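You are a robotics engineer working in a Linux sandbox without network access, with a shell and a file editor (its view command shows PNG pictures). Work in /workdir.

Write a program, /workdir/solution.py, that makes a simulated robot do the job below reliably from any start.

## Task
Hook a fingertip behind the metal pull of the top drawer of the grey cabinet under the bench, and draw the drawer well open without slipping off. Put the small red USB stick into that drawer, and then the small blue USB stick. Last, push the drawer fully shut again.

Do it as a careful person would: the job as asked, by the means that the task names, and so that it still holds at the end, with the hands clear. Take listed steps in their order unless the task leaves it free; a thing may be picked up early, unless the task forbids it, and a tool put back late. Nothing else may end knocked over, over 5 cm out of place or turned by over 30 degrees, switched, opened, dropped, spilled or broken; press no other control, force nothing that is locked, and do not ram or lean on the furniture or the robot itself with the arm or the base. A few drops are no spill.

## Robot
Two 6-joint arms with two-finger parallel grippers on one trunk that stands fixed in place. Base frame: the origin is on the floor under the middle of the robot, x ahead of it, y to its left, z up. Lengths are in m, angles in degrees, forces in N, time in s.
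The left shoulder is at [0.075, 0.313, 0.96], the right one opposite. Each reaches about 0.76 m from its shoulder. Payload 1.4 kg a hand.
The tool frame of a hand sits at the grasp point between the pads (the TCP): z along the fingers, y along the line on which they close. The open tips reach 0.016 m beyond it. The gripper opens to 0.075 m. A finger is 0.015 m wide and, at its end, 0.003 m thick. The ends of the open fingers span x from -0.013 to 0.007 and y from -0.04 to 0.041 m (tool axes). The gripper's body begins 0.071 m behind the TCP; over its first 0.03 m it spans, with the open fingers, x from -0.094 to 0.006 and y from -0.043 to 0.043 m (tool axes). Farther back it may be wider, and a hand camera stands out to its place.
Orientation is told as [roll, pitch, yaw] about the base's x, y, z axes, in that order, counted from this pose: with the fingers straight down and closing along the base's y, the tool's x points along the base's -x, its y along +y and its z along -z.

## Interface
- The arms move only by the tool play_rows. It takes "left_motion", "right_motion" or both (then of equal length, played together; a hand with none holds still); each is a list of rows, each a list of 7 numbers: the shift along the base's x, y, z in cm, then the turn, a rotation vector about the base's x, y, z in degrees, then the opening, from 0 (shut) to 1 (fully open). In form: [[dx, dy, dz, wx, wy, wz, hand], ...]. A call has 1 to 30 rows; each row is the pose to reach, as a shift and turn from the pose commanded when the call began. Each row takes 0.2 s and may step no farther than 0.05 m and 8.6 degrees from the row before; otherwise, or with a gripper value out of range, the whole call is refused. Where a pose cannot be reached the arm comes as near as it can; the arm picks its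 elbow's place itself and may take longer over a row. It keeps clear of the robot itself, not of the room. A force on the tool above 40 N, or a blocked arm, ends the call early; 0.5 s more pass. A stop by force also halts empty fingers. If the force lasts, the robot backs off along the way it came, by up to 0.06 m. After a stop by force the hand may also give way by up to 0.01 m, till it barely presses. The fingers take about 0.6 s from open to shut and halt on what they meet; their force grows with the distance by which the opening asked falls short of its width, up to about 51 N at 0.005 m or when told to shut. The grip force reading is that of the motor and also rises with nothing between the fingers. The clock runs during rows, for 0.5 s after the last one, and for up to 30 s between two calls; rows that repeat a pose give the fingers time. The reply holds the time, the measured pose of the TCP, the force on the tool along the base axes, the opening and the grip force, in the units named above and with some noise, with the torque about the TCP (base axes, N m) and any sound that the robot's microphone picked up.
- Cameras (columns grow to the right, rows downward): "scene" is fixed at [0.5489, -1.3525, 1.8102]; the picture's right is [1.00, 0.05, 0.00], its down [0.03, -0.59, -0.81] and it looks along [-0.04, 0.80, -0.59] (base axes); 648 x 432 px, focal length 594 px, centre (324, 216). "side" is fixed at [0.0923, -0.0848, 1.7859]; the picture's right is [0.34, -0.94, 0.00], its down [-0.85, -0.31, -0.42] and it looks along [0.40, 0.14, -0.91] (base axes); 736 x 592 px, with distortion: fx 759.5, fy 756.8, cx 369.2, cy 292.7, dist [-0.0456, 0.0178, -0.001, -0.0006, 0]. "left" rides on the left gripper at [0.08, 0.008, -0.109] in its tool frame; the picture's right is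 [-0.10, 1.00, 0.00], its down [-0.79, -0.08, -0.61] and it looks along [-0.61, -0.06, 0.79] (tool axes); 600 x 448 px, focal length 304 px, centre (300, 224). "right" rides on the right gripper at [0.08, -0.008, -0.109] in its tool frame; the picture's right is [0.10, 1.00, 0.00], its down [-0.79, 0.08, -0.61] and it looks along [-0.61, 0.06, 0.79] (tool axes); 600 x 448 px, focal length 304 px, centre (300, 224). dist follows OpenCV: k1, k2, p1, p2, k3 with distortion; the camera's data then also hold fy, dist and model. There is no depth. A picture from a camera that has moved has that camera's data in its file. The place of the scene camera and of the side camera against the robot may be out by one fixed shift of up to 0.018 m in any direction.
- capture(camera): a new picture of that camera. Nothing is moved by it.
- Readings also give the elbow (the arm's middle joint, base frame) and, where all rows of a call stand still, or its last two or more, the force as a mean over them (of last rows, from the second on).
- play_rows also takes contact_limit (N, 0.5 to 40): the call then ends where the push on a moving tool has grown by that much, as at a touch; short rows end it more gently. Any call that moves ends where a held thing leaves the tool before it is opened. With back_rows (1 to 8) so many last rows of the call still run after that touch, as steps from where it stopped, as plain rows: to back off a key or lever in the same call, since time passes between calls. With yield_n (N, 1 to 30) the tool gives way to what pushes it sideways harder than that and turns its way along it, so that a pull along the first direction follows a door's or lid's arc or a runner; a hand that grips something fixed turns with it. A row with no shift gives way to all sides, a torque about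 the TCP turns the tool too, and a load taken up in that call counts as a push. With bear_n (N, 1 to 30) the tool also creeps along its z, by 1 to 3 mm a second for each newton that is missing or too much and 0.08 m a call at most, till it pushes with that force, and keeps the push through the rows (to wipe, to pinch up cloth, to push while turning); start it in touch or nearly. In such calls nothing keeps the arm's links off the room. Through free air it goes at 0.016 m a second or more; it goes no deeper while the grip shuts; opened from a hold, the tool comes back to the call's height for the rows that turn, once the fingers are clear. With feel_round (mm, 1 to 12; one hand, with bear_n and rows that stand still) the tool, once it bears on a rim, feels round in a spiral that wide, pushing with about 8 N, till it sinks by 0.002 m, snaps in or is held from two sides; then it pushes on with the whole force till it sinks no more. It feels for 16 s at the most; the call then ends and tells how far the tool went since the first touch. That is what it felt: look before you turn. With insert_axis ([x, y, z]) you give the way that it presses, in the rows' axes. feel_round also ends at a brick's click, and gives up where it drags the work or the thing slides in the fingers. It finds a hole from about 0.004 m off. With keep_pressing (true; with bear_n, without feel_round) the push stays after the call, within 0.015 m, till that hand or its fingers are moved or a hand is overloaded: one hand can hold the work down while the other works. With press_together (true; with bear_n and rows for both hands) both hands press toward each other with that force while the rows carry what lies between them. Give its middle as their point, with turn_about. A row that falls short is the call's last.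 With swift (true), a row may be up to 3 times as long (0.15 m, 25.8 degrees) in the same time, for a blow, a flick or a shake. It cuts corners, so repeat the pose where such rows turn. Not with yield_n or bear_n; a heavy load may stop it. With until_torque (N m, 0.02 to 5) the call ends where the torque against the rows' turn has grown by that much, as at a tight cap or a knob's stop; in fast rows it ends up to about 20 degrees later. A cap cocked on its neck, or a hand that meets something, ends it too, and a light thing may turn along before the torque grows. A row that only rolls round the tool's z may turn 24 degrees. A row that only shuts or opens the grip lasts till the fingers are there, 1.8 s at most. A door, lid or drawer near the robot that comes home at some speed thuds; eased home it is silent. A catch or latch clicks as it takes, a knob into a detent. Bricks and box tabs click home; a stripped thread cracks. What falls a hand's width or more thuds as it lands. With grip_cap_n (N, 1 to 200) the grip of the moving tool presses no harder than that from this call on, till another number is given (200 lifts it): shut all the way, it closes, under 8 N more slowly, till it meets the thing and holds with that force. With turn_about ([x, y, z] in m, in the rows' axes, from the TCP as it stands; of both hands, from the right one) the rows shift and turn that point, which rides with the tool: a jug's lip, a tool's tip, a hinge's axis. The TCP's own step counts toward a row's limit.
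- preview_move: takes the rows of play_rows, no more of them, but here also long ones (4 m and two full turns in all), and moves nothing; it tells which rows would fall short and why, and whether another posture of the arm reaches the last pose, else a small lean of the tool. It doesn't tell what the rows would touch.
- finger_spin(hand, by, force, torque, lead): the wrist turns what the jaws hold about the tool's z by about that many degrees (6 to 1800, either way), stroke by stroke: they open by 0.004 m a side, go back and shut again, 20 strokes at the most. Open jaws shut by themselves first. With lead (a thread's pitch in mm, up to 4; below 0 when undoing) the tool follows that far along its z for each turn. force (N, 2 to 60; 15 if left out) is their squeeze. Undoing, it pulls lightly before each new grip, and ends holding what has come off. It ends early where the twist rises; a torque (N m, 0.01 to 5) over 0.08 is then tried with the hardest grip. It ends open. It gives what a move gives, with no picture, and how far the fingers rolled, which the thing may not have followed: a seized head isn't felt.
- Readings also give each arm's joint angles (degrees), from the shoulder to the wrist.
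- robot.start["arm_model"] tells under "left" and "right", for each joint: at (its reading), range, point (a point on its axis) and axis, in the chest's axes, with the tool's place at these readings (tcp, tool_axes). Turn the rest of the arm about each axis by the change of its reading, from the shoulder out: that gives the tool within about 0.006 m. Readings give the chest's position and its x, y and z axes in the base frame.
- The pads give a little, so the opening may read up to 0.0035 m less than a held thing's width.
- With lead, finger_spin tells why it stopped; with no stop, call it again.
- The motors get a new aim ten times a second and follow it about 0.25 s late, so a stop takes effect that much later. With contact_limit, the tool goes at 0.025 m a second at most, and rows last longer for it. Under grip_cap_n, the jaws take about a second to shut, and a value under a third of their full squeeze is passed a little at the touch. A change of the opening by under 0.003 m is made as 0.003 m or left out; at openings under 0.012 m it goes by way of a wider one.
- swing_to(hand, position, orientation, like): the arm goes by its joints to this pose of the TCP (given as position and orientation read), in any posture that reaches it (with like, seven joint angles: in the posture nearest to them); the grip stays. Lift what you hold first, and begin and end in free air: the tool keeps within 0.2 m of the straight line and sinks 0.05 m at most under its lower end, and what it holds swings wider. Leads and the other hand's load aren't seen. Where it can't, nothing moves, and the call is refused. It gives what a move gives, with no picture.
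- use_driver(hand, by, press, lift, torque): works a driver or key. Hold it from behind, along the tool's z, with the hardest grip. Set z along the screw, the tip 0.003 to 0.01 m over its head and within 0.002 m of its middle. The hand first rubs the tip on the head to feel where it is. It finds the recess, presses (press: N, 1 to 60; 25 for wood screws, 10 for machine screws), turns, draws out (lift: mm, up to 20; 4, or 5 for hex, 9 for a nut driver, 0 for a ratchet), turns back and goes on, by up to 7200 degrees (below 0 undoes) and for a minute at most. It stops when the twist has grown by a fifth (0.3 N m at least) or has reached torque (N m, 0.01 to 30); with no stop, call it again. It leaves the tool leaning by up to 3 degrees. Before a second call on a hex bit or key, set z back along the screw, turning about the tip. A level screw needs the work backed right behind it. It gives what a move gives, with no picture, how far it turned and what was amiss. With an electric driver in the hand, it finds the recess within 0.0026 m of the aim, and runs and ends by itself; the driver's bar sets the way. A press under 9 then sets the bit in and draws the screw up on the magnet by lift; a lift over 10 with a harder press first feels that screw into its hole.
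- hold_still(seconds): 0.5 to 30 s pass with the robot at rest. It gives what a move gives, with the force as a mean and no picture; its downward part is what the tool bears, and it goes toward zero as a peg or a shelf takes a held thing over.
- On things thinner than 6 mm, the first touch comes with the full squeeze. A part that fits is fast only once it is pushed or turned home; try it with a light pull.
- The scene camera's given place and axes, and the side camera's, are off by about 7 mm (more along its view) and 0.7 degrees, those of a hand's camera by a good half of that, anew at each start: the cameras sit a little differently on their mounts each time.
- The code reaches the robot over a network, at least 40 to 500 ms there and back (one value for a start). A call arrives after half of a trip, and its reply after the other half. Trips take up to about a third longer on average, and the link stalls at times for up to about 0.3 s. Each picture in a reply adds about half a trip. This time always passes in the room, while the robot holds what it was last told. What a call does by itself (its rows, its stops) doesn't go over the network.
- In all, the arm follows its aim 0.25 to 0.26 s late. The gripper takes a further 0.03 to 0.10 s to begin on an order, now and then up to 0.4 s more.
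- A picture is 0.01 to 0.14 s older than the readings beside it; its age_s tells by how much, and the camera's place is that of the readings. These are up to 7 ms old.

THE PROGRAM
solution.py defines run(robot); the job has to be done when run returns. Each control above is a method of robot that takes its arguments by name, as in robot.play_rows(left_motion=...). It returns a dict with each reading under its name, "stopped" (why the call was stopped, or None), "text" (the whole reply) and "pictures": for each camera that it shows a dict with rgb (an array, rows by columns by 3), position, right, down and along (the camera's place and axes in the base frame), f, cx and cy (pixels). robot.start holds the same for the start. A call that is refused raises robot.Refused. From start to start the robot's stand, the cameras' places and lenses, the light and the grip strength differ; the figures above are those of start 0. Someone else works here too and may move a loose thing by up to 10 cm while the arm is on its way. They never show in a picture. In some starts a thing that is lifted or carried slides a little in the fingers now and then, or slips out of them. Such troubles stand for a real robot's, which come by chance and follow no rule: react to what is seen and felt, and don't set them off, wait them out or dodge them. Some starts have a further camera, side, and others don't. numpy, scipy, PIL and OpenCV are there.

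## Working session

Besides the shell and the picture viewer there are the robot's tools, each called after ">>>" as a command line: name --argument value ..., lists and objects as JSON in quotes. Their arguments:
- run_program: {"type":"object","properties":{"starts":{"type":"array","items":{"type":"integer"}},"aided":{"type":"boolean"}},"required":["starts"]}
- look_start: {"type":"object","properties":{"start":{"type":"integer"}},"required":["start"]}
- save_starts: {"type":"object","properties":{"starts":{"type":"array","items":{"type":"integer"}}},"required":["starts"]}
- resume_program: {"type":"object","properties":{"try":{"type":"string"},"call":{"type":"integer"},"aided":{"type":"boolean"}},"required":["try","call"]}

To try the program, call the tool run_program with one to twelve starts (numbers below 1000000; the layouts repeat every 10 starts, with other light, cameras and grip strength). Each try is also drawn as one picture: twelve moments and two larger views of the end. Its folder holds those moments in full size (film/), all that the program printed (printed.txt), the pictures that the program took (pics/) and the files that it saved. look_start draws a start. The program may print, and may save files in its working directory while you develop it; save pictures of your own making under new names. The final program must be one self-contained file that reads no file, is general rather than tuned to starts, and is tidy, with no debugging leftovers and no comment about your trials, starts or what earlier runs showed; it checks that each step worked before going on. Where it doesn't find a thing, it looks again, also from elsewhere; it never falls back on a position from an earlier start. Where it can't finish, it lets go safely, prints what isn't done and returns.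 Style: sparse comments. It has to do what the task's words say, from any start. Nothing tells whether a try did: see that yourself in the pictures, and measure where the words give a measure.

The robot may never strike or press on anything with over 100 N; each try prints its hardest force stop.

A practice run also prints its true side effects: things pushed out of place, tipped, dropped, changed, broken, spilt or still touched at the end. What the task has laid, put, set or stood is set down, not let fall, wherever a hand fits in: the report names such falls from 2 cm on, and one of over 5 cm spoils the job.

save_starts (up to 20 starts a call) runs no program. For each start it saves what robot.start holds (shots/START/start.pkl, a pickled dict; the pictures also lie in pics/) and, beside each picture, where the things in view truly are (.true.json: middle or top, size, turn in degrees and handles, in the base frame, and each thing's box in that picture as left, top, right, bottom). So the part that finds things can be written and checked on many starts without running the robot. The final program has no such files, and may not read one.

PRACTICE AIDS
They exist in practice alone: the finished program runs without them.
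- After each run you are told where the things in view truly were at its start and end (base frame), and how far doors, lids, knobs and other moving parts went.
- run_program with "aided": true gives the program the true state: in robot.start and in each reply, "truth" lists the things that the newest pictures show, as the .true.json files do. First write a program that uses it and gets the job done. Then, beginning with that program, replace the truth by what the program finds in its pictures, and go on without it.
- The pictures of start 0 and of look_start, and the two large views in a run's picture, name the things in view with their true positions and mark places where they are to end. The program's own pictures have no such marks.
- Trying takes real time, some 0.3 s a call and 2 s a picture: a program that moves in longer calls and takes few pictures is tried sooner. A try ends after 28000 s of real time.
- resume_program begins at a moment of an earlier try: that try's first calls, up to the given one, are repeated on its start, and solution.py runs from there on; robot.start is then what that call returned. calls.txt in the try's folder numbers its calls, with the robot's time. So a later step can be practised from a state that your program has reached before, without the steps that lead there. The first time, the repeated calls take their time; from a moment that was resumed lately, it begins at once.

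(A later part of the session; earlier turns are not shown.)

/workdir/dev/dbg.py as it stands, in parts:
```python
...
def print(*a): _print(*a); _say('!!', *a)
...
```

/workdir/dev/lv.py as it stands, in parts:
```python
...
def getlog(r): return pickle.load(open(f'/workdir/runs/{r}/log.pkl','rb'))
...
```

```bash
cd /workdir && cat dev/p2.py dev/p2b.py dev/k3.py dev/lv.py
```

```text
# ---------------------------------------------------------------- seeing

EDGE, RISE, SEAM, BAR = range(4)
PRIOR = 1.4


class View:
    """A picture with its camera; `shut_off` marks the pixels that the gripper covers."""

    def __init__(self, picture):
        self.rgb = np.asarray(picture["rgb"]).astype(np.float32)
        self.grey = np.log(self.rgb.mean(axis=2) + 10)
        self.camera = Frame(picture["position"], np.array([picture["right"], picture["down"], picture["along"]]).T)
        self.focal = np.array([picture["f"], picture.get("fy", picture["f"])])
        self.centre = np.array([picture["cx"], picture["cy"]])
        self.dist = np.asarray(picture.get("dist", np.zeros(5)), float)
        self.shut_off = np.zeros(self.grey.shape, np.float32)

    def project(self, points):
        local = self.camera.into(points)
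        flat = np.clip(local[..., :2] / np.maximum(local[..., 2:], 1e-3), -3, 3)
        r2 = (flat ** 2).sum(axis=-1, keepdims=True)
        return flat * (1 + self.dist[0] * r2 + self.dist[1] * r2 ** 2) * self.focal + self.centre

    def on_level(self, pixels, height):
        flat = (np.asarray(pixels, float) - self.centre) / self.focal
        flat = flat / (1 + self.dist[0] * (flat ** 2).sum(axis=-1, keepdims=True))
        ray = flat @ self.camera.axes[:, :2].T + self.camera.axes[:, 2]
        return self.camera.origin + ray * (height - self.camera.origin[2]) / np.minimum(ray[..., 2:], -1e-3)

    def within(self, frame):
        view = copy.copy(self)
        view.camera = frame.local(self.camera)
        return view

    def sees(self, pixels):
        return sample(1 - self.shut_off, pixels) > 0.99


def sample(image, pixels, border=cv2.BORDER_CONSTANT):
    pixels = np.asarray(pixels, np.float32)
    found = cv2.remap(image, pixels.reshape(-1, pixels.shape[-2], 2), None, cv2.INTER_LINEAR, borderMode=border)
    return found.reshape(pixels.shape[:-1] + image.shape[2:])


def strokes(corners, step, kind, radius=0.0, slides=0):
    """Rows of: middle (3), direction (3), kind, radius, whether it rides with the top drawer."""
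    points = polyline(corners, step)
    extra = np.tile([kind, radius, slides], (len(points) - 1, 1))
    return np.c_[(points[1:] + points[:-1]) / 2, unit(np.diff(points, axis=0)), extra]


def responses(image, pixels, along, kind, width, reach):
    """How much each stroke looks like its kind at half-pixel offsets across it."""
    across = along[:, ::-1] * [-1, 1]
    pad = 2 * int(width.max() * 1.5 + 4)
    offsets = np.arange(-2 * reach - pad, 2 * reach + pad + 1) / 2
    line = pixels[:, None] + offsets[:, None] * across[:, None]
    profile = np.mean([sample(image, line + s * along[:, None], cv2.BORDER_REPLICATE) for s in (-2.4, -1.2, 0, 1.2, 2.4)], axis=0)
    profile = ndimage.gaussian_filter1d(profile, 1.0, axis=1)
    middle = np.arange(pad, len(offsets) - pad)

    def at(offset):
        steps = np.round(2 * offset * np.ones(len(pixels))).astype(int)
        return np.take_along_axis(profile, middle + steps[:, None], axis=1)

    slope = at(1.0) - at(-1.0)
    left, right = at(-width - 2.0), at(width + 2.0)
    inner = (at(-0.6 * width) + at(0.0) + at(0.6 * width)) / 3
    kind = kind[:, None]
    value = np.select([kind == EDGE, kind == RISE, kind == SEAM],
                      [np.abs(slope) / 0.15, slope / 0.2, (np.minimum(left, right) - at(0.0)) / 0.05],
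                      (inner - 0.75 * np.maximum(left, right) - 0.25 * np.minimum(left, right)) / 0.15)
    value = np.maximum(value, 0)
    return value / (1 + ndimage.maximum_filter1d(value, 13, axis=1))


def climb(table, slope, origin, tries, blurs):
    """Mean-shift the tries uphill on the strokes' response tables. Returns the distinct peaks, the best first."""
    size = table.shape[1]
    rows = np.arange(len(table)) * size
    pairs = (slope[:, None] * slope[None]).reshape(-1, len(table)).T

    def read(values, tries):
        at = np.clip(2 * (tries - origin) @ slope + (size - 1) / 2, 0, size - 1.001)
        low = at.astype(int)
        return values.ravel()[low + rows] * (low + 1 - at) + values.ravel()[low + rows + 1] * (at - low)

    def ranked(values, tries):
        return tries[np.argsort(PRIOR / 2 * dot(tries, tries) - read(values, tries).sum(axis=1))]

    for blur in blurs:
        soft = ndimage.gaussian_filter1d(table, 2 * blur, axis=1) * np.hypot(1, blur)
        soft[:, [0, -1]] = 0.5 * soft.mean(axis=1, keepdims=True)
        rise = 2 * ndimage.gaussian_filter1d(table, 2 * blur, axis=1, order=1) * np.hypot(1, blur)
        tries = ranked(soft, tries)[:150]
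        for _ in range(10):
            stiff = (read(soft, tries) @ pairs).reshape(len(tries), len(origin), -1) / (1 + blur ** 2) / 1.5
            pull = read(rise, tries) @ slope.T - PRIOR * tries
            tries = tries + np.linalg.solve(stiff + PRIOR * np.eye(len(origin)), pull[..., None])[..., 0]
        tries = ranked(soft, tries)
        apart = cdist(tries @ slope, tries @ slope) / np.sqrt(len(table))
        tries = tries[~np.triu(apart < blur, 1).any(axis=0)]
    return tries, read(table, tries[:1])[0]


def fit_strokes(view, model, place, spread, hidden=False):
    """Find the parameters of place(params) -> (points, directions) that lay the model on the picture.

    `spread` is their prior standard deviation about zero. Returns them and the match of each stroke seen.
    """
    def refine(centre, scatter, reach, blurs):
        points, directions = place(centre * spread)
        pixels = view.project(points)
        along = view.project(points + 1e-3 * directions) - pixels
        scale = view.focal[0] / np.maximum(view.camera.into(points)[:, 2], 0.03)
        seen = view.sees(pixels) & (np.linalg.norm(along, axis=1) > 2e-4 * scale) & np.logical_not(hidden)
        match = np.full(len(model), np.nan)
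        if seen.sum() < 12:
            return [centre], match
        pixels, along = pixels[seen], unit(along[seen])
        slope = np.array([dot(view.project(place((centre + nudge) * spread)[0][seen]) - pixels, along[:, ::-1] * [-1, 1])
                          for nudge in 0.01 * np.eye(len(spread))]) / 0.01
        table = responses(view.grey, pixels, along, model[seen, 6], np.minimum((model[:, 7] * scale)[seen], 25), reach)
        tries = centre + RNG.normal(size=(len(scatter), len(spread))) * scatter[:, None]
        peaks, match[seen] = climb(table, slope, centre, tries, blurs)
        return peaks, match

    fits = []
    for rough in refine(np.zeros(len(spread)), np.linspace(0, 1.5, 3000), 70, (5, 3, 2))[0][:5]:
        closer = refine(rough, np.linspace(0, 0.4, 40), 24, (3, 2, 1.2))[0][0]
        peaks, match = refine(closer, np.linspace(0, 0.1, 8), 8, (1.2, 0.6))
        fits.append((peaks[0], match))
    best, match = max(fits, key=lambda fit: evidence(fit[1]) - PRIOR / 2 * dot(fit[0], fit[0]))
    return best * spread, match


def quality(match):
    return np.nansum(match) / (np.isfinite(match).sum() + 10)


def evidence(match):
    return np.nansum(match - 0.2)


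def drawer_boxes(opening):
    """The top drawer's front, bottom and two sides."""
    under = FRONT_TOP - PITCH
    return [((opening - FRONT_THICK - TRAY_WALL, opening), (-FRONT_HALF, FRONT_HALF), (under, FRONT_TOP)),
            ((-0.1, opening), (-TRAY_HALF, TRAY_HALF), (under, TRAY_FLOOR)),
            ((-0.1, opening), (-TRAY_HALF - TRAY_WALL, -TRAY_HALF), (under, TRAY_RIM)),
            ((-0.1, opening), (TRAY_HALF, TRAY_HALF + TRAY_WALL), (under, TRAY_RIM))]


def cabinet_strokes(opening):
    drawn = opening > 0.012
    parts = [strokes([(0, -CASE_HALF, CASE_TOP), (0, CASE_HALF, CASE_TOP)], 0.015, EDGE),
             strokes([(BENCH_OUT, 0.4, BENCH_UNDER), (BENCH_OUT, -0.3, BENCH_UNDER)], 0.015, RISE)]
    for k in range(DRAWERS):
        top, pull, step = FRONT_TOP - k * PITCH, PULL_Z - k * PITCH, 0.008 + 0.004 * k
        border = RISE if drawn and k == 0 else SEAM
        parts.append(strokes([(x, y, pull) for x, y in BOW[2:-2]], step / 2, BAR, PULL_RADIUS, k == 0))
        parts.append(strokes([(0, FRONT_HALF, top), (0, -FRONT_HALF, top)], step, border, 0.001))
        for side in (-1, 1):
            parts.append(strokes([(0, side * FRONT_HALF, z) for z in (top - PITCH, top)[::side]], step, border, 0.0007))
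            parts.append(strokes([(0, side * CASE_HALF, z) for z in (top, top - PITCH)], step, EDGE))
    if drawn:
        front = grid((-FRONT_THICK, 0), (-FRONT_HALF, FRONT_HALF), [FRONT_TOP]).T + [0.002, 0, -0.003]
        parts += [strokes(front[[0, 2, 3, 1]], 0.005, EDGE, 0, 1), strokes(front[:2], 0.005, RISE, 0, 1)]
        rim = grid((-0.03, -0.33), [TRAY_HALF + TRAY_WALL], [TRAY_RIM]).T
        corner = grid((-0.33, -0.03), [TRAY_HALF], [TRAY_FLOOR]).T
        for line in (rim, corner):
            parts += [strokes(line, 0.008, RISE, 0, 1), strokes(line[::-1] * [1, -1, 1], 0.008, RISE, 0, 1)]
    return np.concatenate(parts)


def hidden_by(boxes, eye, points, grown):
    hidden = np.zeros(points.shape[:-1], bool)
    for box in boxes:
        share = (np.array(box) + [-grown, grown] - eye[:, None]) / (points - eye + 1e-9)[..., None]
        hidden |= np.maximum(share.min(axis=-1).max(axis=-1), 0) < np.minimum(share.max(axis=-1).min(axis=-1), 1)
    return hidden


def fit_cabinet(view, frame, opening, pivot, shift, degrees, slide=1e-4):
    """Refine the cabinet's frame and the drawer's opening within the given doubts."""
    model = cabinet_strokes(opening)

    def place(x):
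        moved = frame.moved(x[:3], x[3:6], pivot)
        return moved.out(model[:, :3] + (opening + x[6]) * model[:, 8:] * X), model[:, 3:6] @ moved.axes.T

    hidden = hidden_by(FURNITURE + drawer_boxes(opening), frame.into(view.camera.origin),
                       frame.into(place(np.zeros(7))[0]) + 0.002 * Z, -0.002)
    x, match = fit_strokes(view, model, place, np.r_[shift * np.ones(3), degrees * np.ones(3), slide], hidden)
    return frame.moved(x[:3], x[3:6], pivot), opening + x[6], match


def cabinet_guesses(view, count=3):
    """Places and headings at which a stack of bright bows hangs under a bench edge."""
    cell = 0.005
    ground = np.stack(np.meshgrid(np.arange(0.0, 1.1, cell), np.arange(-0.9, 0.9, cell), [0.0], indexing="ij"), -1)[:, :, 0]
    smooth = cv2.GaussianBlur(view.grey, (0, 0), 0.8)
    bright = cv2.morphologyEx(smooth, cv2.MORPH_TOPHAT, cv2.getStructuringElement(cv2.MORPH_ELLIPSE, (9, 9)))
    bright = cv2.GaussianBlur(np.minimum(bright / 0.35, 1) * (1 - view.shut_off), (0, 0), 1.0)
    bow = np.c_[polyline(BOW, 0.008), np.zeros(len(polyline(BOW, 0.008)))]
    edge = polyline([(BENCH_OUT, -0.28, 0), (BENCH_OUT, 0.28, 0)], 0.04)
    plain = np.array([(0, y, 0) for y in (-0.13, -0.11, -0.09, 0.09, 0.11, 0.13)])

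    def gather(image, offsets):
        padded, (h, w) = np.pad(image, 70), image.shape
        return np.array([padded[i:i + h, j:j + w] for i, j in np.round(offsets[:, :2] / cell).astype(int) + 70])

    found = []
    for rise in np.arange(-0.03, 0.031, 0.012):
        levels = [sample(bright, view.project(ground + (PULL_Z + rise - k * PITCH / 2) * Z)) for k in range(2 * DRAWERS)]
        on, between = sum(levels[::2]), sum(levels[1::2])
        pixels = view.project(ground + (BENCH_UNDER + rise) * Z)
        top = np.where(view.sees(pixels), sample(smooth, pixels), np.nan)
        for heading in np.arange(95, 266, 5):
            axes = turn(Z, heading)
            drop = gather(top, (edge - 0.015 * X) @ axes.T) - gather(top, (edge + 0.015 * X) @ axes.T)
            score = (gather(on - 0.5 * between, bow @ axes.T).mean(axis=0) - gather(on + between, plain @ axes.T).mean(axis=0) / 2
                     + 2 * (drop > 0.3).mean(axis=0))
            score[((view.camera.origin - ground) @ axes[:, 0] < 0.05) | (ground @ axes[:, 0] > -0.25)] = -9
            spot = np.unravel_index(np.argmax(score), score.shape)
            found.append((score[spot], Frame(ground[spot] + rise * Z, axes)))
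    guesses = []
    for _, frame in sorted(found, key=lambda item: -item[0]):
        if all(np.linalg.norm(frame.origin - g.origin) > 0.05 or frame.axes[:, 0] @ g.axes[:, 0] < 0.98 for g in guesses):
            guesses.append(frame)
    return guesses[:count]


def cover_gripper(view, gap):
    finger = np.r_[FINGER_OUTLINE, grid((-0.08, 0.006), (0.002, 0.021), (-0.064,)).T] + gap / 2 * Y
    half = max(0.043, gap / 2 + 0.021)
    for solid in (finger, finger * [1, -1, 1], grid((-0.094, 0.006), (-half, half), (-0.1, -0.058)).T):
        cv2.fillConvexPoly(view.shut_off, cv2.convexHull(np.round(view.project(solid)).astype(np.int32)), 1)
    view.shut_off = cv2.dilate(view.shut_off, np.ones((7, 7)))


def mount_error(view, gap):
    """How far the hand camera sits from its given place (tool axes), from the outline of the fingers."""
    finger = FINGER_OUTLINE + gap / 2 * Y
    model = np.r_[strokes(finger, 0.002, RISE), strokes(finger[::-1] * [1, -1, 1], 0.002, RISE)]
    shift, match = fit_strokes(view, model, lambda x: (model[:, :3] - x, model[:, 3:6]), np.full(3, 0.0045))
    return shift, quality(match)


def tinted(view, colour):
    red, green, blue = np.moveaxis(cv2.GaussianBlur(view.rgb, (0, 0), 0.7) + 8, 2, 0)
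    if colour == "red":
        return (red > 1.75 * green) & (red > 1.6 * blue) & (green - blue < 0.3 * (red - green)) & (red - green > 30)
    return (blue > 1.45 * red) & (blue > 1.15 * green) & (blue - red > 25)


def blobs(view, colour):
    """Outlines of the patches of that colour, drawn halfway between the patch and its surroundings."""
    weights = np.float32([1, -1.3, 0.3] if colour == "red" else [-1, 0, 1])
    strength = cv2.GaussianBlur(view.rgb @ weights / (view.rgb.max(axis=2) + 60), (0, 0), 0.6)
    labels, _ = ndimage.label(tinted(view, colour))
    for number, (rows, columns) in enumerate(ndimage.find_objects(labels), 1):
        top, left = max(rows.start - 8, 0), max(columns.start - 8, 0)
        window = np.s_[top:rows.stop + 8, left:columns.stop + 8]
        core = labels[window] == number
        if core.sum() < 8:
            continue
        away = ndimage.distance_transform_edt(~core)
        level = (np.percentile(strength[window][core], 70) + np.median(strength[window][away > 4])) / 2
        fine = cv2.resize(np.where(away < 4, strength[window] - level, -1).astype(np.float32), None, fx=4, fy=4)
        outlines = cv2.findContours(np.uint8(fine > 0), cv2.RETR_EXTERNAL, cv2.CHAIN_APPROX_NONE)[0]
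        if outlines:
            yield (max(outlines, key=len)[:, 0] - 1.5) / 4 + [left, top]


def fit_stick(view, outline, height, slack):
    """Lay the stick's body under an outline. Returns the misfit and a frame under its middle with x along it."""
    angles = np.linspace(0, 2 * np.pi, 32, endpoint=False)
    compass = np.array([np.cos(angles), np.sin(angles)])
    extent = (outline @ compass).max(axis=0) + 0.9
    cut = ~view.sees(outline[(outline @ compass).argmax(axis=0)] + 2 * compass.T)
    flat = view.on_level(outline, height + STICK[2] / 2)
    middle = flat.mean(axis=0) - STICK[2] / 2 * Z
    if cut.mean() > 0.4 or not 0.02 < np.linalg.norm(np.ptp(flat, axis=0)) < 0.14:
        return np.inf, None
    noise = 0.5 + 0.0005 * view.focal[0] / np.linalg.norm(middle - view.camera.origin)

    def place(x):
        return Frame(middle + x[:3] / 1000, turn(Z, x[3]))

    def misses(x, size):
        corners = place(x).out(grid((-0.5, 0.5), (-0.5, 0.5), (0.25, 1)).T * size)
        miss = (view.project(corners) @ compass).max(axis=0) - extent
        return np.r_[np.where(cut & (miss > 0), 0.2 * miss, miss) / noise, 4 * x[2] / 1000 / slack]

    fits = []
    for size, doubt in ((STICK, 0.0), (STICK[[0, 2, 1]], 0.3)):
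        for heading in (0, 60, 120):
            found = least_squares(misses, [0.0, 0.0, 0.0, heading], args=(size,), max_nfev=15)
            fits.append((np.sqrt(np.mean(found.fun ** 2)) + doubt + cut.mean(), place(found.x)))
    return min(fits, key=lambda fit: fit[0])


def drawer_contents(view, opening):
    """Points (cabinet frame) on whatever stands out from the drawer's plain bottom."""
    xs, ys = np.arange(0, max(opening - 0.035, 0.01), 0.002), np.arange(-TRAY_HALF + 0.012, TRAY_HALF - 0.012, 0.002)
    floor = grid(xs, ys, [TRAY_FLOOR + 0.004]).T.reshape(len(xs), len(ys), 3)
    pixels = view.project(floor)
    hidden = hidden_by(FURNITURE + drawer_boxes(opening), view.camera.origin, floor + 0.003 * Z, 0.006)
    shade = np.log(cv2.GaussianBlur(sample(view.rgb, pixels), (0, 0), 1) + 15)
    tint = shade - shade.mean(axis=2, keepdims=True)
    odd = ((np.linalg.norm(tint - np.median(tint, axis=(0, 1)), axis=2) > 0.17)
           | (np.abs(shade.mean(axis=2) - ndimage.median_filter(shade.mean(axis=2), 19)) > 0.2))
    points = floor[::2, ::2][(odd & view.sees(pixels) & ~ndimage.binary_dilation(hidden, iterations=2))[::2, ::2]]
    return np.r_[points, points + 0.014 * Z]


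# ---------------------------------------------------------------- arm geometry

# Joints: yaw, shoulder lift, elbow bend, wrist pitch, wrist sway, roll; all but yaw count from the stretched arm.
UPPER_ARM, FOREARM, WRIST_LINK, SHOULDER_OUT = 0.264, 0.2522, 0.074, 0.02
WRIST_CENTRE = np.array([-0.044, 0.0, -0.166])
JOINT_LOW = np.array([-140, -60, 12, -70, -80, -114])
JOINT_HIGH = np.array([140, 114, 155, 98, 80, 114])
JOINT_EASE = np.array([20, 12, 22, 14, 14, 8])


def joints_for(base, position, axes):
    centre = position + axes @ WRIST_CENTRE
    radial = unit((centre - base) * [1, 1, 0])
    normal = np.cross(Z, radial)
    sway = dot(axes[..., 2], normal)
    link = unit(axes[..., 2] - sway[..., None] * normal)
    span = centre - WRIST_LINK * link - base - SHOULDER_OUT * radial
    bend = np.arccos(np.clip((dot(span, span) - UPPER_ARM ** 2 - FOREARM ** 2) / (2 * UPPER_ARM * FOREARM), -1, 1))
    lift = np.arctan2(dot(span, radial), span[..., 2]) - np.arctan2(FOREARM * np.sin(bend), UPPER_ARM + FOREARM * np.cos(bend))
    pitch = (np.arctan2(dot(link, radial), link[..., 2]) - lift - bend + np.pi) % (2 * np.pi) - np.pi
    back = np.cross(normal, link)
    roll = np.arctan2(-dot(back, axes[..., 1]), dot(back, axes[..., 0]))
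    yaw = np.arctan2(radial[..., 1], radial[..., 0])
    return np.degrees(np.stack([yaw, lift, bend, pitch, np.arcsin(np.clip(sway, -1, 1)), roll], axis=-1))


def skeleton(base, joints):
    """Shoulder, elbow, wrist, wrist motor, TCP and tool axes."""
    yaw, lift, bend, pitch, sway, roll = np.moveaxis(np.radians(joints), -1, 0)[..., None]
    radial = np.cos(yaw) * X + np.sin(yaw) * Y
    normal = np.cross(Z, radial)
    upper, fore, link = (np.sin(a) * radial + np.cos(a) * Z for a in (lift, lift + bend, lift + bend + pitch))
    shoulder = base + SHOULDER_OUT * radial
    elbow = shoulder + UPPER_ARM * upper
    wrist = elbow + FOREARM * fore
    centre = wrist + WRIST_LINK * link
    back = np.cross(normal, link)
    z = np.cos(sway) * link + np.sin(sway) * normal
    x = np.cos(roll) * back + np.sin(roll) * np.cross(z, back)
    axes = np.stack([x, np.cross(z, x), z], axis=-1)
    return shoulder, elbow, wrist, centre - 0.05 * back, centre - axes @ WRIST_CENTRE, axes


def hand_balls(gap):
    """Centres and radii in the tool frame; the first four are the fingertips."""
    finger = [(0.001, 0.002, 0.013, 0.003), (-0.002, 0.004, 0.004, 0.005),
              (0.001, 0.005, -0.008, 0.005), (0.0, 0.008, -0.024, 0.008), (-0.003, 0.012, -0.043, 0.011),
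              (-0.006, 0.013, -0.064, 0.013), (-0.016, 0.003, -0.003, 0.004), (-0.029, 0.004, -0.018, 0.005),
              (-0.043, 0.005, -0.034, 0.006), (-0.064, 0.007, -0.047, 0.008), (-0.085, 0.011, -0.063, 0.012),
              (-0.044, 0.012, -0.06, 0.013)]
    balls = [(x, side * (gap / 2 + y), z, r) for x, y, z, r in finger for side in (-1, 1)]
    balls += [(x, y, -0.083, 0.017) for x in (-0.08, -0.044, -0.008) for y in (-0.03, 0, 0.03)]
    balls += [(-0.044, 0, z, 0.032) for z in (-0.11, -0.14, -0.17, -0.195)]
    return np.array(balls + [(-0.08, 0, -0.11, 0.018), (0.015, 0, -0.11, 0.012), (0.05, 0, -0.11, 0.014), (0.086, 0, -0.115, 0.023)])


def arm_balls(base, joints, gap):
    shoulder, elbow, wrist, motor, position, axes = skeleton(base, joints)
    hand = hand_balls(gap)
    links = [motor] + [elbow + s * (wrist - elbow) for s in (1, 0.8, 0.6, 0.4, 0.2, 0)] + [elbow + s * (shoulder - elbow) for s in (0.2, 0.4)]
    centres = np.concatenate([position[..., None, :] + hand[:, :3] @ np.swapaxes(axes, -1, -2), np.stack(links, axis=-2)], axis=-2)
    return centres, np.r_[hand[:, 3], 0.046, 0.045, 0.04, 0.033, 0.036, 0.04, 0.05, 0.04, 0.04]


def box_distance(points, boxes):
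    nearest = np.full(points.shape[:-1], np.inf, np.float32)
    columns = np.moveaxis(points, -1, 0).astype(np.float32, order="C")
    for box in boxes:
        nearest = np.minimum(nearest, sum((c - np.clip(c, low, high)) ** 2 for c, (low, high) in zip(columns, np.float32(box))))
    return np.sqrt(nearest)


TRUNK = [((-0.1, 0.16), (-0.44, 0.44), (0.79, 0.85)), ((-0.075, 0.075), (-0.07, 0.07), (0, 0.79)),
         ((-0.08, 0.0), (-0.04, 0.04), (0.85, 2)),
         ((0, 0.12), (0.25, 0.35), (0.85, 1.0)), ((0, 0.12), (-0.35, -0.25), (0.85, 1.0))]


import os; os.environ['OMP_NUM_THREADS']='1'; os.environ['OPENBLAS_NUM_THREADS']='1'
from sol import *
import pickle, sys
from mont import save, mont
np.set_printoptions(precision=3, suppress=True, linewidth=200)
def getlog(r): return pickle.load(open(f'/workdir/runs/{r}/log.pkl','rb'))
def true_cab(truth):
    d=[x for x in truth if x['name']=='top parts cabinet drawer'][0]
    u=unit(np.array(d['axis'],float)); h=np.array(d['handles'][0]); op=d['now']
    ax=turn(Z,np.degrees(np.arctan2(u[1],u[0])))
    return Frame(h-(PULL_OUT+op)*u-h[2]*Z,ax),op
def tool_of(e,side):
    r=e['read']; return Frame(r[side+'_position'],Rotation.from_euler('xyz',r[side+'_orientation'],degrees=True).as_matrix()@DOWNWARD)
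def view_of(e):
    v=View(e['pic']); side=e['cam']
    if side in('left','right'):
        t=tool_of(e,side); v.camera=t.local(v.camera)
        if e['mount'][side]: v.camera=v.camera.moved(np.median(e['mount'][side],axis=0))
        cover_gripper(v,e['read'][side+'_finger_gap']); v.camera=t.placed(v.camera)
    return v
def overlay(v,frame,op,s=2,match=None,gain=1.0):
    im=cv2.resize(np.clip(255*(v.rgb/255)**(1/gain),0,255).astype(np.uint8),None,fx=s,fy=s)
    m=cabinet_strokes(op); P=v.project(frame.out(m[:,:3]+op*m[:,8:]*X))
    for k,p in enumerate(P):
        if match is not None and not np.isfinite(match[k]): continue
        c=(255,255,0) if match is None else ((0,255,0) if match[k]>0.3 else (255,0,0))
        cv2.circle(im,tuple(np.round((p+.5)*s-.5).astype(int).tolist()),1,c,-1)
    return im
```

```bash
cd /workdir && grep -v "fit_cabinet\|mount_error" runs/014_start2/trace.txt | cut -c1-190 | tail -60
```

```text
  play 91 r set_do/touch p[148 73 536.] lag[ 0 -2 8.][ 0.2 -1.4 0.6 0.9 -0.4 0.3] F[0 2 6.] g17 
  play 92 r set_do/touch p[148 73 535.] lag[-0 -2 10.][ 0.2 -1.6 0.5 1.8 -0.6 0.3] F[1 1 7.] g17 
  play 93 r set_do/touch p[147 73 535.] lag[-1 -2 13.][ 0.3 -1.9 0.4 2.4 -1.1 0.3] F[2 2 9.] g17 
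  play 94 r stow/set_d p[147 72 535.] lag[-1 -3 10.][ 0.3 -1.2 -0.2 2.2 -1.1 0.3] F[ 1 -1 5.] g17 
  play 95 r set_do/grip p[147 73 536.] lag[-1 -2 10.][ 0.4 -1.2 -0.1 2.3 -1.4 0.2] F[ 1 -0 1.] g33 
  play 96 r stow/set_d p[148 77 579.] lag[-1 3 -4.][ 0.2 1 -0.4 0 -0.5 -0 ] F[ 0 -0 -3.] g33 
  play 97 r <lambd/stow p[146 79 792.] lag[-2 5 -4.][-0.1 0.8 0.6 -0.2 -0.5 -0.4] F[-0 -0 -2.] g33 
  plan_view left 2.3 eye[0.324 0.048 0.947] 
  plan_view right 1.1 eye[0.249 0.107 0.931] 
  play 98 r look_f/trave p[238 46 812.] lag[-2 0 1.][-0.2 -0.6 0.6 -0.4 -0.2 -0.2] F[-1 4 0.] g33 
  play 99 r look_f/grip p[238 45 812.] lag[-2 -0 1.][-0.2 -0.5 0.5 -0.3 -0.1 -0.2] F[-2 3 0.] g75 
100 PIC 16 right ['view_drawer', 'look_from', 'look'] [0.3146, [0.384, -0.045, 0.52], [0.315, -0.134, 0.52]]
  calibrate [ 0.442 -0.151  0.552] [-0.2  0.3 -0.6 -0.5  1.3 -2.1] op0.3160 
  fit_stick 0.99 [158.3 -43.8 519.9] 76 
  fit_stick 0.92 [140.4  76.6 520.5] 149 
  fit_stick inf 
!! Done: put the blue stick in
  plan_view left 2.2 eye[0.306 0.077 0.951] 
  plan_view right 0.3 eye[0.258 0.099 0.929] 
  play 101 r look_f/trave p[234 42 809.] lag[-0 3 -1.][ 0.1 -0 0.4 0.1 -0.2 -0.4] F[ 0 2 -2.] g75 
102 PIC 17 right ['view_drawer', 'look_from', 'look'] [0.3146, [0.384, -0.045, 0.52], [0.315, -0.134, 0.52]]
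  calibrate [ 0.443 -0.151  0.552] [-0.   0.4 -0.9 -0.4  1.1 -2.2] op0.3170 
  plan_slide right n17/17 [[-29.0, -19.0, -88.0], [-20.0, -5.0, -90.0], [-10.0, -5.0, -90.0], [-5.0, -4.0, -90.0], [5.0, 14.0, -90.0]] [1.2s]
  play 103 r lower_/trave p[272 -55 956.] lag[-2 4 1.][-0.2 -1 1.2 0 -0.3 0.6] F[-1 5 -1.] g75 
  play 104 r lower_/trave p[427 9 638.] lag[ 0 -2 1.][-0.2 0.1 -0.3 0.2 0.4 -0.2] F[-1 0 -0.] g75 
105 PIC 18 right ['shut_drawer', 'lower_finger', 'look'] [0.3146, [0.384, -0.045, 0.52], [0.315, -0.134, 0.52]]
  calibrate [ 0.441 -0.152  0.552] [-0.1  0.4 -0.6 -0.6  1.1 -2.3] op0.3185 
  play 106 r reach/drive p[419 15 605.] lag[2 1 4.][ 0.1 -0.9 1.2 -0.6 0.4 0.4] F[-1 5 3.] g75 
  play 107 r reach/drive p[418 9 602.] lag[ 3 -0 4.][ 0.2 -0.7 0.5 -0.2 0.4 0.4] F[-1 4 3.] g75 
108 PIC 19 right ['shut_drawer', 'lower_finger', 'look'] [0.3146, [0.384, -0.045, 0.52], [0.315, -0.134, 0.52]]
!! Trouble: the cabinet is not seen where it was expected
  plan_view left 2.5 eye[0.284 0.096 0.953] 
  plan_view right 0.7 eye[0.261 0.084 0.935] 
  play 109 r look_f/trave p[233 25 821.] lag[ 1 -1 5.][ 0.1 -1.1 0.5 -0.3 0.3 -0.5] F[ 1 -1 2.] g75 
110 PIC 20 right ['view_drawer', 'look_from', 'look'] [0.3146, [0.384, -0.045, 0.52], [0.315, -0.134, 0.52]]
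  calibrate [ 0.442 -0.152  0.552] [-0.   0.4 -0.7 -0.5  1.1 -2.3] op0.3163 
  plan_slide right n17/17 [[-29.0, -19.0, -87.0], [-20.0, -5.0, -90.0], [-10.0, -5.0, -90.0], [-5.0, -4.0, -90.0], [5.0, 14.0, -90.0]] [1.2s]
  play 111 r lower_/trave p[426 9 641.] lag[-0 -2 4.][-0.1 -1 0.9 -0.8 0.1 -0.4] F[-2 3 3.] g75 
112 PIC 21 right ['shut_drawer', 'lower_finger', 'look'] [0.3146, [0.384, -0.045, 0.52], [0.315, -0.134, 0.52]]
  calibrate [ 0.441 -0.152  0.552] [-0.1  0.4 -0.5 -0.6  1.1 -2.3] op0.3177 
  play 113 r reach/drive p[419 14 602.] lag[ 3 -0 4.][ 0.2 -0.7 0.3 0.1 0.2 0.2] F[1 3 3.] g75 
  play 114 r reach/drive p[416 11 601.] lag[ 3 -1 4.][ 0.2 -0.5 -0 0.3 0 0.6] F[-0 3 2.] g75 
115 PIC 22 right ['shut_drawer', 'lower_finger', 'look'] [0.3146, [0.384, -0.045, 0.52], [0.315, -0.134, 0.52]]
!! Trouble: the cabinet is not seen where it was expected
  plan_view left 2.3 eye[0.305 0.07  0.94 ] 
  plan_view right 0.7 eye[0.285 0.08  0.942] 
  play 116 r look_f/trave p[262 14 820.] lag[ 1 -1 -5.][-0.1 1 -0.5 -0.2 0.5 -0.3] F[ 1 -5 -0.] g75 
117 PIC 23 right ['view_drawer', 'look_from', 'look'] [0.3146, [0.384, -0.045, 0.52], [0.315, -0.134, 0.52]]
  calibrate [ 0.442 -0.152  0.552] [-0.1  0.5 -0.9 -0.4  1.1 -2.2] op0.3156 
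  plan_slide right n17/17 [[-29.0, -19.0, -87.0], [-11.0, -1.0, -90.0], [-9.0, -5.0, -90.0], [0.0, -4.0, -87.0], [5.0, 14.0, -87.0]] [1.2s]
!! Trouble: no free way for the arm
  plan_view left 2.3 eye[0.328 0.054 0.95 ] 
  plan_view right 0.3 eye[0.284 0.08  0.98 ] 
  play 118 r look_f/trave p[244 21 859.] lag[ 1 -0 -5.][ 0.3 0.7 0.1 -0.5 -0.3 -0.4] F[ 2 -5 0.] g75 
119 PIC 24 right ['view_drawer', 'look_from', 'look'] [0.3146, [0.384, -0.045, 0.52], [0.315, -0.134, 0.52]]
  calibrate [ 0.442 -0.152  0.552] [-0.   0.4 -0.6 -0.6  1.1 -2.2] op0.3148 
  plan_slide right n17/17 [[-29.0, -19.0, -88.0], [-15.0, -1.0, -90.0], [-14.0, -5.0, -90.0], [-0.0, -4.0, -87.0], [5.0, 14.0, -87.0]] [1.2s]
!! Trouble: no free way for the arm
  play 120 r park/trave p[ 2 310 979.] lag[-3 -1 -1.][ 0.2 0.7 -0.4 -0.3 -0.5 0.5] F[-2 -1 -0.] g75 
!! Not done: shut the drawer
```

```bash
cd /workdir && grep -A4 "PIC 18\|PIC 19\|PIC 22" runs/014_start2/trace.txt | cut -c1-160; cd dev; cat > d1.py <<'E'
from lv import *
L=getlog('014_start2')
ims=[]
for k in (18,19):
    ims.append(np.asarray(L[k]['pic']['rgb']))
L=getlog('014_start0')
for e in L:
    if 'lower_finger' in e['who'] and 'shut_drawer' in e['who']: ims.append(np.asarray(e['pic']['rgb']))
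import inspect,mont as M; print(inspect.getsource(M))
im=np.vstack([np.hstack(ims[:2]),np.hstack(ims[2:4])])
cv2.imwrite('/workdir/view/d1.png',im[...,::-1])
E
python d1.py
```

```text
105 PIC 18 right ['shut_drawer', 'lower_finger', 'look'] [0.3146, [0.384, -0.045, 0.52], [0.315, -0.134, 0.52]]
  fit_cabinet d[ 1.  4. -4.] [-0.4 -0.2  0. ] op0.3185 q0.37 e16 
  fit_cabinet d[ 1.  4. -4.] [-0.4 -0.2  0. ] op0.3185 q0.37 e16 
  calibrate [ 0.441 -0.152  0.552] [-0.1  0.4 -0.6 -0.6  1.1 -2.3] op0.3185 
  play 106 r reach/drive p[419 15 605.] lag[2 1 4.][ 0.1 -0.9 1.2 -0.6 0.4 0.4] F[-1 5 3.] g75 
--
108 PIC 19 right ['shut_drawer', 'lower_finger', 'look'] [0.3146, [0.384, -0.045, 0.52], [0.315, -0.134, 0.52]]
  fit_cabinet d[-5. -7.  6.] [ 0.5 -0.7 -0.8] op0.3158 q0.35 e11 
  fit_cabinet d[-5. -7.  6.] [ 0.5 -0.7 -0.8] op0.3158 q0.35 e11 
!! Trouble: the cabinet is not seen where it was expected
  plan_view left 2.5 eye[0.284 0.096 0.953] 
--
115 PIC 22 right ['shut_drawer', 'lower_finger', 'look'] [0.3146, [0.384, -0.045, 0.52], [0.315, -0.134, 0.52]]
  fit_cabinet d[-5. -6.  6.] [ 0.7 -0.6 -0.9] op0.3153 q0.38 e12 
  fit_cabinet d[-5. -6.  6.] [ 0.7 -0.6 -0.9] op0.3153 q0.38 e12 
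!! Trouble: the cabinet is not seen where it was expected
  plan_view left 2.3 eye[0.305 0.07  0.94 ] 
import pickle,cv2,numpy as np,sys
def load(i): return pickle.load(open(f'/workdir/shots/{i}/start.pkl','rb'))
def mont(ims,cols,w=480,h=340):
    out=[]
    for t,im in ims:
        im=cv2.resize(im,(w,h),interpolation=cv2.INTER_AREA).copy()
        cv2.putText(im,str(t),(5,20),0,0.7,(255,255,0),2)
        out.append(im)
    while len(out)%cols: out.append(np.zeros_like(out[0]))
    return np.vstack([np.hstack(out[i:i+cols]) for i in range(0,len(out),cols)])
def save(n,im): cv2.imwrite('/workdir/view/'+n,np.ascontiguousarray(im[...,::-1]))
if __name__=='__main__':
    for cam in ['scene','side']:
        save(cam+'_m.png',mont([(i,load(i)['pictures'][cam]['rgb']) for i in range(1,13)],4))
    for i in range(20):
        d=load(i); print(i,d['left_position'],d['right_position'],d['left_orientation'],d['right_orientation'],d['chest position'],{c:(p['rgb'].shape[:2],p['f'],'dist' in p) for c,p in d['pictures'].items()}, d['pictures']['scene']['position'],d['pictures']['side']['position'])
```

View /workdir/view/d1.png

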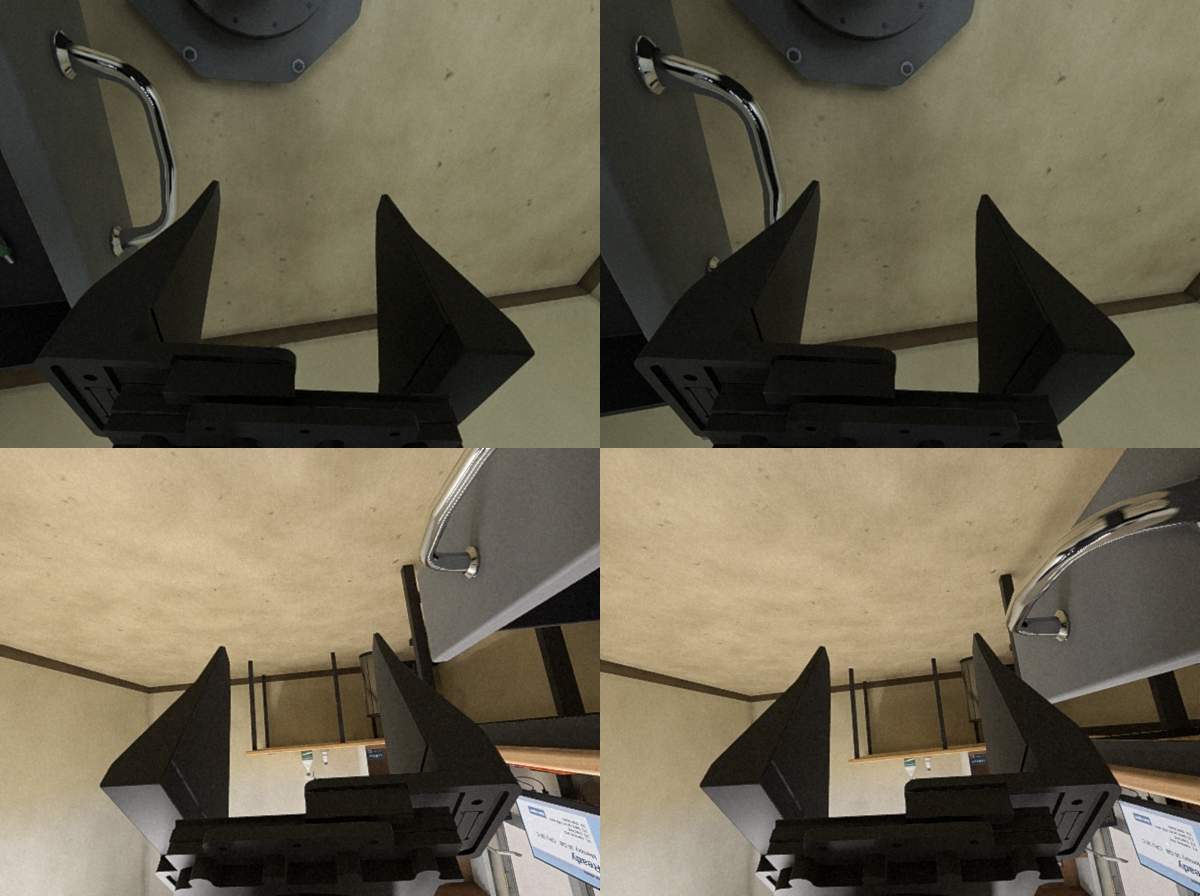

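```bash
cd /workdir && grep -v "fit_cabinet\|mount_error" runs/014_start1/trace.txt | cut -c1-170 | grep -B32 -A25 "arm stopped"
```

```text
  plan_view left 0.7 eye[ 0.052 -0.138  0.968] 
  plan_view right 7.6 eye[ 0.106 -0.138  0.989] 
  play 65 l look_f/trave p[ -34 -147 857.] lag[ 2 -0 -8.][-0.3 1 -0.1 -0.1 0.2 0.6] F[-1 3 -1.] g75 
66 PIC 13 left ['view_bench', 'look_from', 'look'] [0.314, [0.437, 0.06, 0.52], [0.541, 0.258, 0.744]]
  fit_stick 0.38 [ -63.3 -155.3  738.7] 180 
  plan_grasp left [ 0.  0. 47.] 0.046 
  play 67 l pick/grip p[ -34 -146 860.] lag[ 2 1 -5.][-0.3 0.9 -0.6 0.4 0.2 0.1] F[-5 5 0.] g46 
  play 68 l pick/trave p[ -63 -154 813.] lag[0 2 7.][-0.3 -0.6 -0.5 0.6 0.6 -0.3] F[ 3 -2 2.] g46 
69 PIC 14 left ['pick', 'sight', 'look'] [0.314, [0.437, 0.06, 0.52], [0.541, 0.258, 0.744]]
  fit_stick 0.56 [531.9 278.6 738.5] 47 
  play 70 l reach/drive p[ -64 -153 778.] lag[-1 3 8.][-0.3 -0.7 -0.5 0.5 0.6 -0.4] F[ 5 -5 2.] g46 
71 PIC 15 left ['pick', 'sight', 'look'] [0.314, [0.437, 0.06, 0.52], [0.541, 0.258, 0.744]]
  fit_stick 0.57 [531.5 278.3 736.8] 47 
  play 72 l reach/drive p[ -63 -155 761.] lag[-1 3 6.][-0.3 -1 0.3 -0.3 0.6 -0.4] F[-0 1 2.] g46 
  play 73 l pick/touch p[ -63 -155 759.] lag[-1 3 7.][-0.3 -1.1 0.4 -0.3 0.7 -0.4] F[ 1 -1 2.] g46 
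  play 74 l pick/touch p[ -63 -154 758.] lag[-2 4 9.][-0.4 -1.2 0.2 -0.1 0.7 -0.5] F[ 1 -0 2.] g46 
  play 75 l pick/touch p[ -62 -155 753.] lag[-1 3 7.][-0.4 -0.9 0.1 0.1 0.7 -0.5] F[ 2 -1 2.] g46 
  play 76 l pick/touch p[ -62 -155 753.] lag[-1 3 10.][-0.4 -1.2 -0.1 0.5 0.7 -0.5] F[ 2 -1 2.] g46 
  play 77 l pick/touch p[ -62 -155 752.] lag[-1 3 12.][-0.3 -1.5 -0.1 0.7 0.6 -0.4] F[2 1 5.] g46 
  play 78 l pick/grip p[ -62 -158 752.] lag[-1 -0 12.][-0 -1.3 -0.3 1.5 0.2 -0.2] F[ 3 -4 4.] g17 
  play 79 l stow/pick p[ -61 -157 790.] lag[ 1 -2 -8.][ 0.1 1.2 -0.4 0.1 -0.1 0.2] F[-6 7 -2.] g17 
  plan_carry [ 0.162 -0.003  0.533] [-15.   1. -13.] 
  play 80 l <lambd/stow p[162 3 588.] lag[0 6 6.][ 0 -0.4 -0.5 0.1 -0.2 -0.3] F[ 2 -7 3.] g17 
  play 81 l reach/drive p[163 -5 551.] lag[1 4 5.][-0 -0.6 0.2 -0.1 -0.3 -0.4] F[ 1 -13 7.] g17 
  play 82 l set_do/touch p[162 -4 549.] lag[1 5 5.][-0 -0.6 0.1 -0.2 -0.4 -0.3] F[ 0 -9 4.] g17 
  play 83 l set_do/touch p[162 -4 546.] lag[1 5 5.][ 0 -0.6 0 -0.1 -0.4 -0.3] F[ 1 -8 4.] g17 
  play 84 l set_do/touch p[162 -3 543.] lag[1 5 5.][-0 -0.2 -0.7 0.3 -0.4 -0.4] F[ 0 -0 -0.] g17 
  play 85 l set_do/touch p[162 -4 540.] lag[1 4 6.][ 0.1 -0.9 0.6 -0.3 -0.5 -0.3] F[ 0 -8 5.] g17 
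  play 86 l set_do/touch p[162 -4 537.] lag[1 5 5.][ 0 -0.6 -0.1 -0.1 -0.4 -0.3] F[ 1 -6 4.] g17 
  play 87 l set_do/touch p[162 -4 534.] lag[1 5 5.][-0 -0.3 -0.6 0.3 -0.3 -0.4] F[ 1 -9 4.] g17 
  play 88 l set_do/touch p[162 -2 533.] lag[1 6 7.][-0 -0.7 -0.1 0.1 -0.3 -0.4] F[ 2 -9 6.] g17 
  play 89 l set_do/touch p[162 -2 531.] lag[1 6 8.][-0 -2.2 2.8 -1.7 -0.3 -0.4] F[ 3 -31 16.] g17 
!! Trouble: the left arm stopped: stopped in row 3 (left hand): the force on the tool passed its limit at 40 N (the readings are from after the stop); the commanded pose 
  plan_carry [0.162 0.011 0.532] [-22.   1. -14.] 
  play 91 l <lambd/stow p[159 32 601.] lag[-3 21 20.][ 0.2 -1.3 -1.3 -1.1 -0.3 0.1] F[-0 1 3.] g17 
  play 92 l reach/drive p[162 9 554.] lag[-3 13 14.][ 0.1 -1.5 0 -0.8 -0 0 ] F[ 0 -5 2.] g17 
  play 93 l set_do/touch p[162 8 551.] lag[-2 12 14.][ 0.1 -1.7 0.6 -1 0 0.1] F[-1 -7 3.] g17 
  play 94 l set_do/touch p[162 9 547.] lag[-2 13 14.][ 0.1 -1.6 0.5 -1.2 0 0 ] F[ 0 -6 3.] g17 
  play 95 l set_do/touch p[162 9 545.] lag[-2 13 14.][ 0.1 -1.7 0.7 -1.4 -0 0.1] F[-1 -7 5.] g17 
  play 96 l set_do/touch p[162 9 542.] lag[-2 13 14.][ 0.1 -1.7 0.5 -1.2 0 0 ] F[ 0 -5 3.] g17 
  play 97 l set_do/touch p[162 9 539.] lag[-2 13 14.][ 0.1 -1.7 0.5 -1.2 0 0 ] F[ 1 -8 5.] g17 
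  play 98 l set_do/touch p[162 9 538.] lag[-2 13 17.][ 0.1 -2 0.5 -0.6 0 0.1] F[-1 -7 6.] g17 
  play 99 l set_do/touch p[162 10 538.] lag[-2 14 19.][ 0.1 -2.5 1 -0.4 -0 0.1] F[-0 -8 6.] g17 
  play 100 l stow/set_d p[162 10 538.] lag[-2 14 15.][ 0.1 -1.4 -0.6 -0.1 0 0 ] F[-1 6 1.] g17 
  play 101 l set_do/grip p[163 10 538.] lag[-2 14 15.][ 0 -1.4 -0.5 -0.2 0.1 -0 ] F[0 0 1.] g33 
  play 102 l stow/set_d p[161 14 581.] lag[-2 3 -1.][ 0.2 0.5 -0.7 -0.5 -0.2 0.1] F[-0 4 -3.] g33 
  play 103 l <lambd/stow p[161 18 636.] lag[-1 6 -0.][ 0.1 0.9 -1.6 -0.3 -0.1 0.1] F[ 0 6 -4.] g33 
  plan_view left 0.6 eye[ 0.275 -0.109  0.917] 
  plan_view right 1.9 eye[ 0.353 -0.103  0.95 ] 
  play 104 l look_f/trave p[235 -27 807.] lag[-3 6 -2.][ 0 1.5 -2.5 0.5 0.9 -0 ] F[-1 3 -1.] g33 
  play 105 l look_f/grip p[235 -25 811.] lag[-3 8 1.][ 0.1 1.1 -2.5 0.3 0.7 0 ] F[-1 7 0.] g75 
106 PIC 16 left ['view_drawer', 'look_from', 'look'] [0.314, [0.437, 0.06, 0.52], [0.506, -0.004, 0.52]]
  calibrate [0.572 0.094 0.552] [ 2.6  1.5 -1.3  4.8 -2.2  2. ] op0.3152 
  fit_stick 0.86 [158.7 -86.9 520.8] 42 
  fit_stick 0.73 [155.1  16.1 518.7] 122 
  fit_stick inf 
!! Done: put the blue stick in
  plan_view left 0.2 eye[ 0.26  -0.115  0.934] 
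```

```bash
cd /workdir && grep -v "fit_cabinet\|mount_error" runs/014_start0/trace.txt | cut -c1-190 | tail -48
```

```text
105 PIC 20 left ['view_drawer', 'look_from', 'look'] [0.3112, [0.489, 0.01, 0.52], [0.49, 0.056, 0.52]]
  calibrate [0.611 0.051 0.552] [-0.7  0.5 -0.6  1.6  4.  -1. ] op0.3119 
!! Trouble: neither hand can follow the drawer's pull
  plan_view left 0.1 eye[ 0.288 -0.097  0.947] 
  plan_view right 1.8 eye[ 0.335 -0.091  0.934] 
  play 106 l look_f/trave p[229 -64 827.] lag[ 2 -1 -3.][-0.3 0.1 0.3 -0.3 0.3 0 ] F[-2 9 -0.] g75 
107 PIC 21 left ['view_drawer', 'look_from', 'look'] [0.3112, [0.489, 0.01, 0.52], [0.49, 0.056, 0.52]]
  calibrate [0.611 0.051 0.552] [-0.8  0.5 -0.7  1.7  4.  -1. ] op0.3127 
!! Trouble: neither hand can follow the drawer's pull
  plan_view left 0.5 eye[ 0.279 -0.051  0.926] 
  plan_view right 1.7 eye[ 0.326 -0.099  0.941] 
  play 108 l look_f/trave p[210 -53 811.] lag[ 3 -2 0.][-0.1 -0.1 0.2 0.2 -0.4 0.7] F[ 1 -2 0.] g75 
109 PIC 22 left ['view_drawer', 'look_from', 'look'] [0.3112, [0.489, 0.01, 0.52], [0.49, 0.056, 0.52]]
  calibrate [0.611 0.051 0.552] [-0.7  0.5 -0.6  1.7  4.  -1. ] op0.3118 
  plan_slide left n17/17 [[-35.0, 19.0, 90.0], [-35.0, 1.0, 97.0], [-35.0, 5.0, 90.0], [-35.0, 5.0, 90.0], [-40.0, 1.0, 90.0]] [0.7s]
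  play 110 l lower_/trave p[444 3 632.] lag[1 5 9.][ 0.1 -0.9 -0.1 0.3 -0.2 -0.6] F[-3 -6 5.] g75 
111 PIC 23 left ['shut_drawer', 'lower_finger', 'look'] [0.3112, [0.489, 0.01, 0.52], [0.49, 0.056, 0.52]]
  calibrate [0.609 0.051 0.552] [-0.5  0.5 -0.6  1.7  3.6 -0.9] op0.3160 
  play 112 l reach/drive p[427 -5 585.] lag[3 2 5.][-0.2 -0.8 0.5 -0.2 0 -0.4] F[-2 -5 3.] g75 
  play 113 l reach/drive p[426 -2 588.] lag[3 1 4.][-0.2 -0.7 0.7 -0.5 0.2 -0.2] F[-1 -5 4.] g75 
114 PIC 24 left ['shut_drawer', 'lower_finger', 'look'] [0.3112, [0.489, 0.01, 0.52], [0.49, 0.056, 0.52]]
  calibrate [0.608 0.051 0.552] [-0.6  0.7 -0.9  1.9  3.6 -1.3] op0.3176 
  play 115 l reach/drive p[427 -1 574.] lag[3 2 7.][-0.2 -1.2 1.4 -1.1 0.1 0 ] F[-2 -7 4.] g75 
  play 116 l reach/drive p[429 1 544.] lag[ 5 6 13.][-0.3 -1.6 0.5 0.2 0.2 -0.2] F[ -8 -20 14.] g75 
  play 117 l reach/drive p[429 5 546.] lag[ 8 13 20.][-0.4 -1.9 -0.4 0.5 0.3 -0.4] F[ -3 -10 8.] g75 
  play 118 l reach/drive p[428 -1 540.] lag[ 8 11 18.][-0.4 -1.7 -0.4 0.6 0.2 -0.4] F[ -4 -16 12.] g75 
  play 119 l slide_/drive p[360 -11 522.] lag[20 4 3.][-1.4 -0.1 0.4 -2.5 -1.6 -0.8] F[ 5 4 -4.] g75 
  play 120 l slide_/drive p[272 -18 524.] lag[ 23 -8 -10.][-1.6 1.1 0 -0.4 -2.4 -1.2] F[ 5 7 -7.] g75 
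  play 121 l slide_/drive p[210 -14 530.] lag[ 24 -18 -18.][-1.5 1.2 0.4 2 -2.4 -1.1] F[ 3 -2 -1.] g75 
  play 122 l slide_/drive p[174 -5 539.] lag[ 26 -23 -19.][-1.3 0.4 1.7 3.2 -2.9 -1.4] F[ 6 -9 2.] g75 
  play 123 l slide_/drive p[149 2 541.] lag[ 25 -19 -15.][-1.3 -0 1.3 3.9 -2.2 -2 ] F[ 3 3 -2.] g75 
  play 124 l slide_/drive p[126 5 539.] lag[ 21 -10 -9.][-1.1 -0.2 0.6 3.2 -2 -1.6] F[ 5 -12 8.] g75 
!! sound 125 heard click
  play 125 l slide_/drive p[ 88 5 533.] lag[21 -1 -4.][-1.2 -0.8 1.2 1.6 -2.4 -1.4] F[ 5 -9 7.] g75 
  play 126 l shut_d/drive p[ 87 4 532.] lag[27 5 1.][-1.9 -1 0.4 2 -2.3 -1.5] F[ 7 -8 8.] g74 
  play 127 l shut_d/drive p[ 86 4 531.] lag[33 12 6.][-2.6 -1.1 0 1.9 -2.5 -1.3] F[ 8 -3 6.] g74 
  play 128 l shut_d/drive p[ 86 4 529.] lag[40 19 8.][-3.3 -1.1 -0 0.8 -2.9 -1.2] F[ 9 -8 8.] g74 
  play 129 l shut_d/drive p[ 85 4 529.] lag[45 26 10.][-3.9 -1.2 0.2 -0.7 -3.4 -1.1] F[10 -2 6.] g74 
  play 130 l shut_d/drive p[ 85 3 529.] lag[51 32 13.][-4.2 -1.4 0.3 -1.2 -4.7 -0.9] F[12 -7 8.] g74 
  play 131 l shut_d/lift_ p[ 95 -2 525.] lag[-2 -5 -5.][ 0.4 0.1 0.9 -0.4 -0.3 0.2] F[-0 -0 -0.] g75 
  play 132 l shut_d/lift_ p[119 -3 591.] lag[-1 -6 -9.][ 0.3 0.8 0.2 -0.2 -0.5 0.3] F[-2 5 -5.] g75 
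  plan_view left 2.2 eye[ 0.253 -0.172  0.823] 
  plan_view right 2.8 eye[ 0.264 -0.133  0.824] 
  play 133 l look_f/trave p[179 -95 735.] lag[ -1 -7 -10.][ 0.3 0.7 1 -0.5 -0.6 0.6] F[-1 0 -1.] g75 
134 PIC 25 left ['view_front', 'look_from', 'look'] [-0.0, [0.709, 0.231, 0.52], [0.71, 0.276, 0.52]]
  calibrate [0.61  0.05  0.552] [-0.5  0.7 -0.8  1.7  3.6 -0.9] op0.0020 [0.5s]
!! Done: shut the drawer
  play 135 l park/trave p[ 46 -503 980.] lag[-1 -1 -0.][ 0.1 0.3 -0.2 0 0.3 -0.2] F[-3 2 2.] g75 
```

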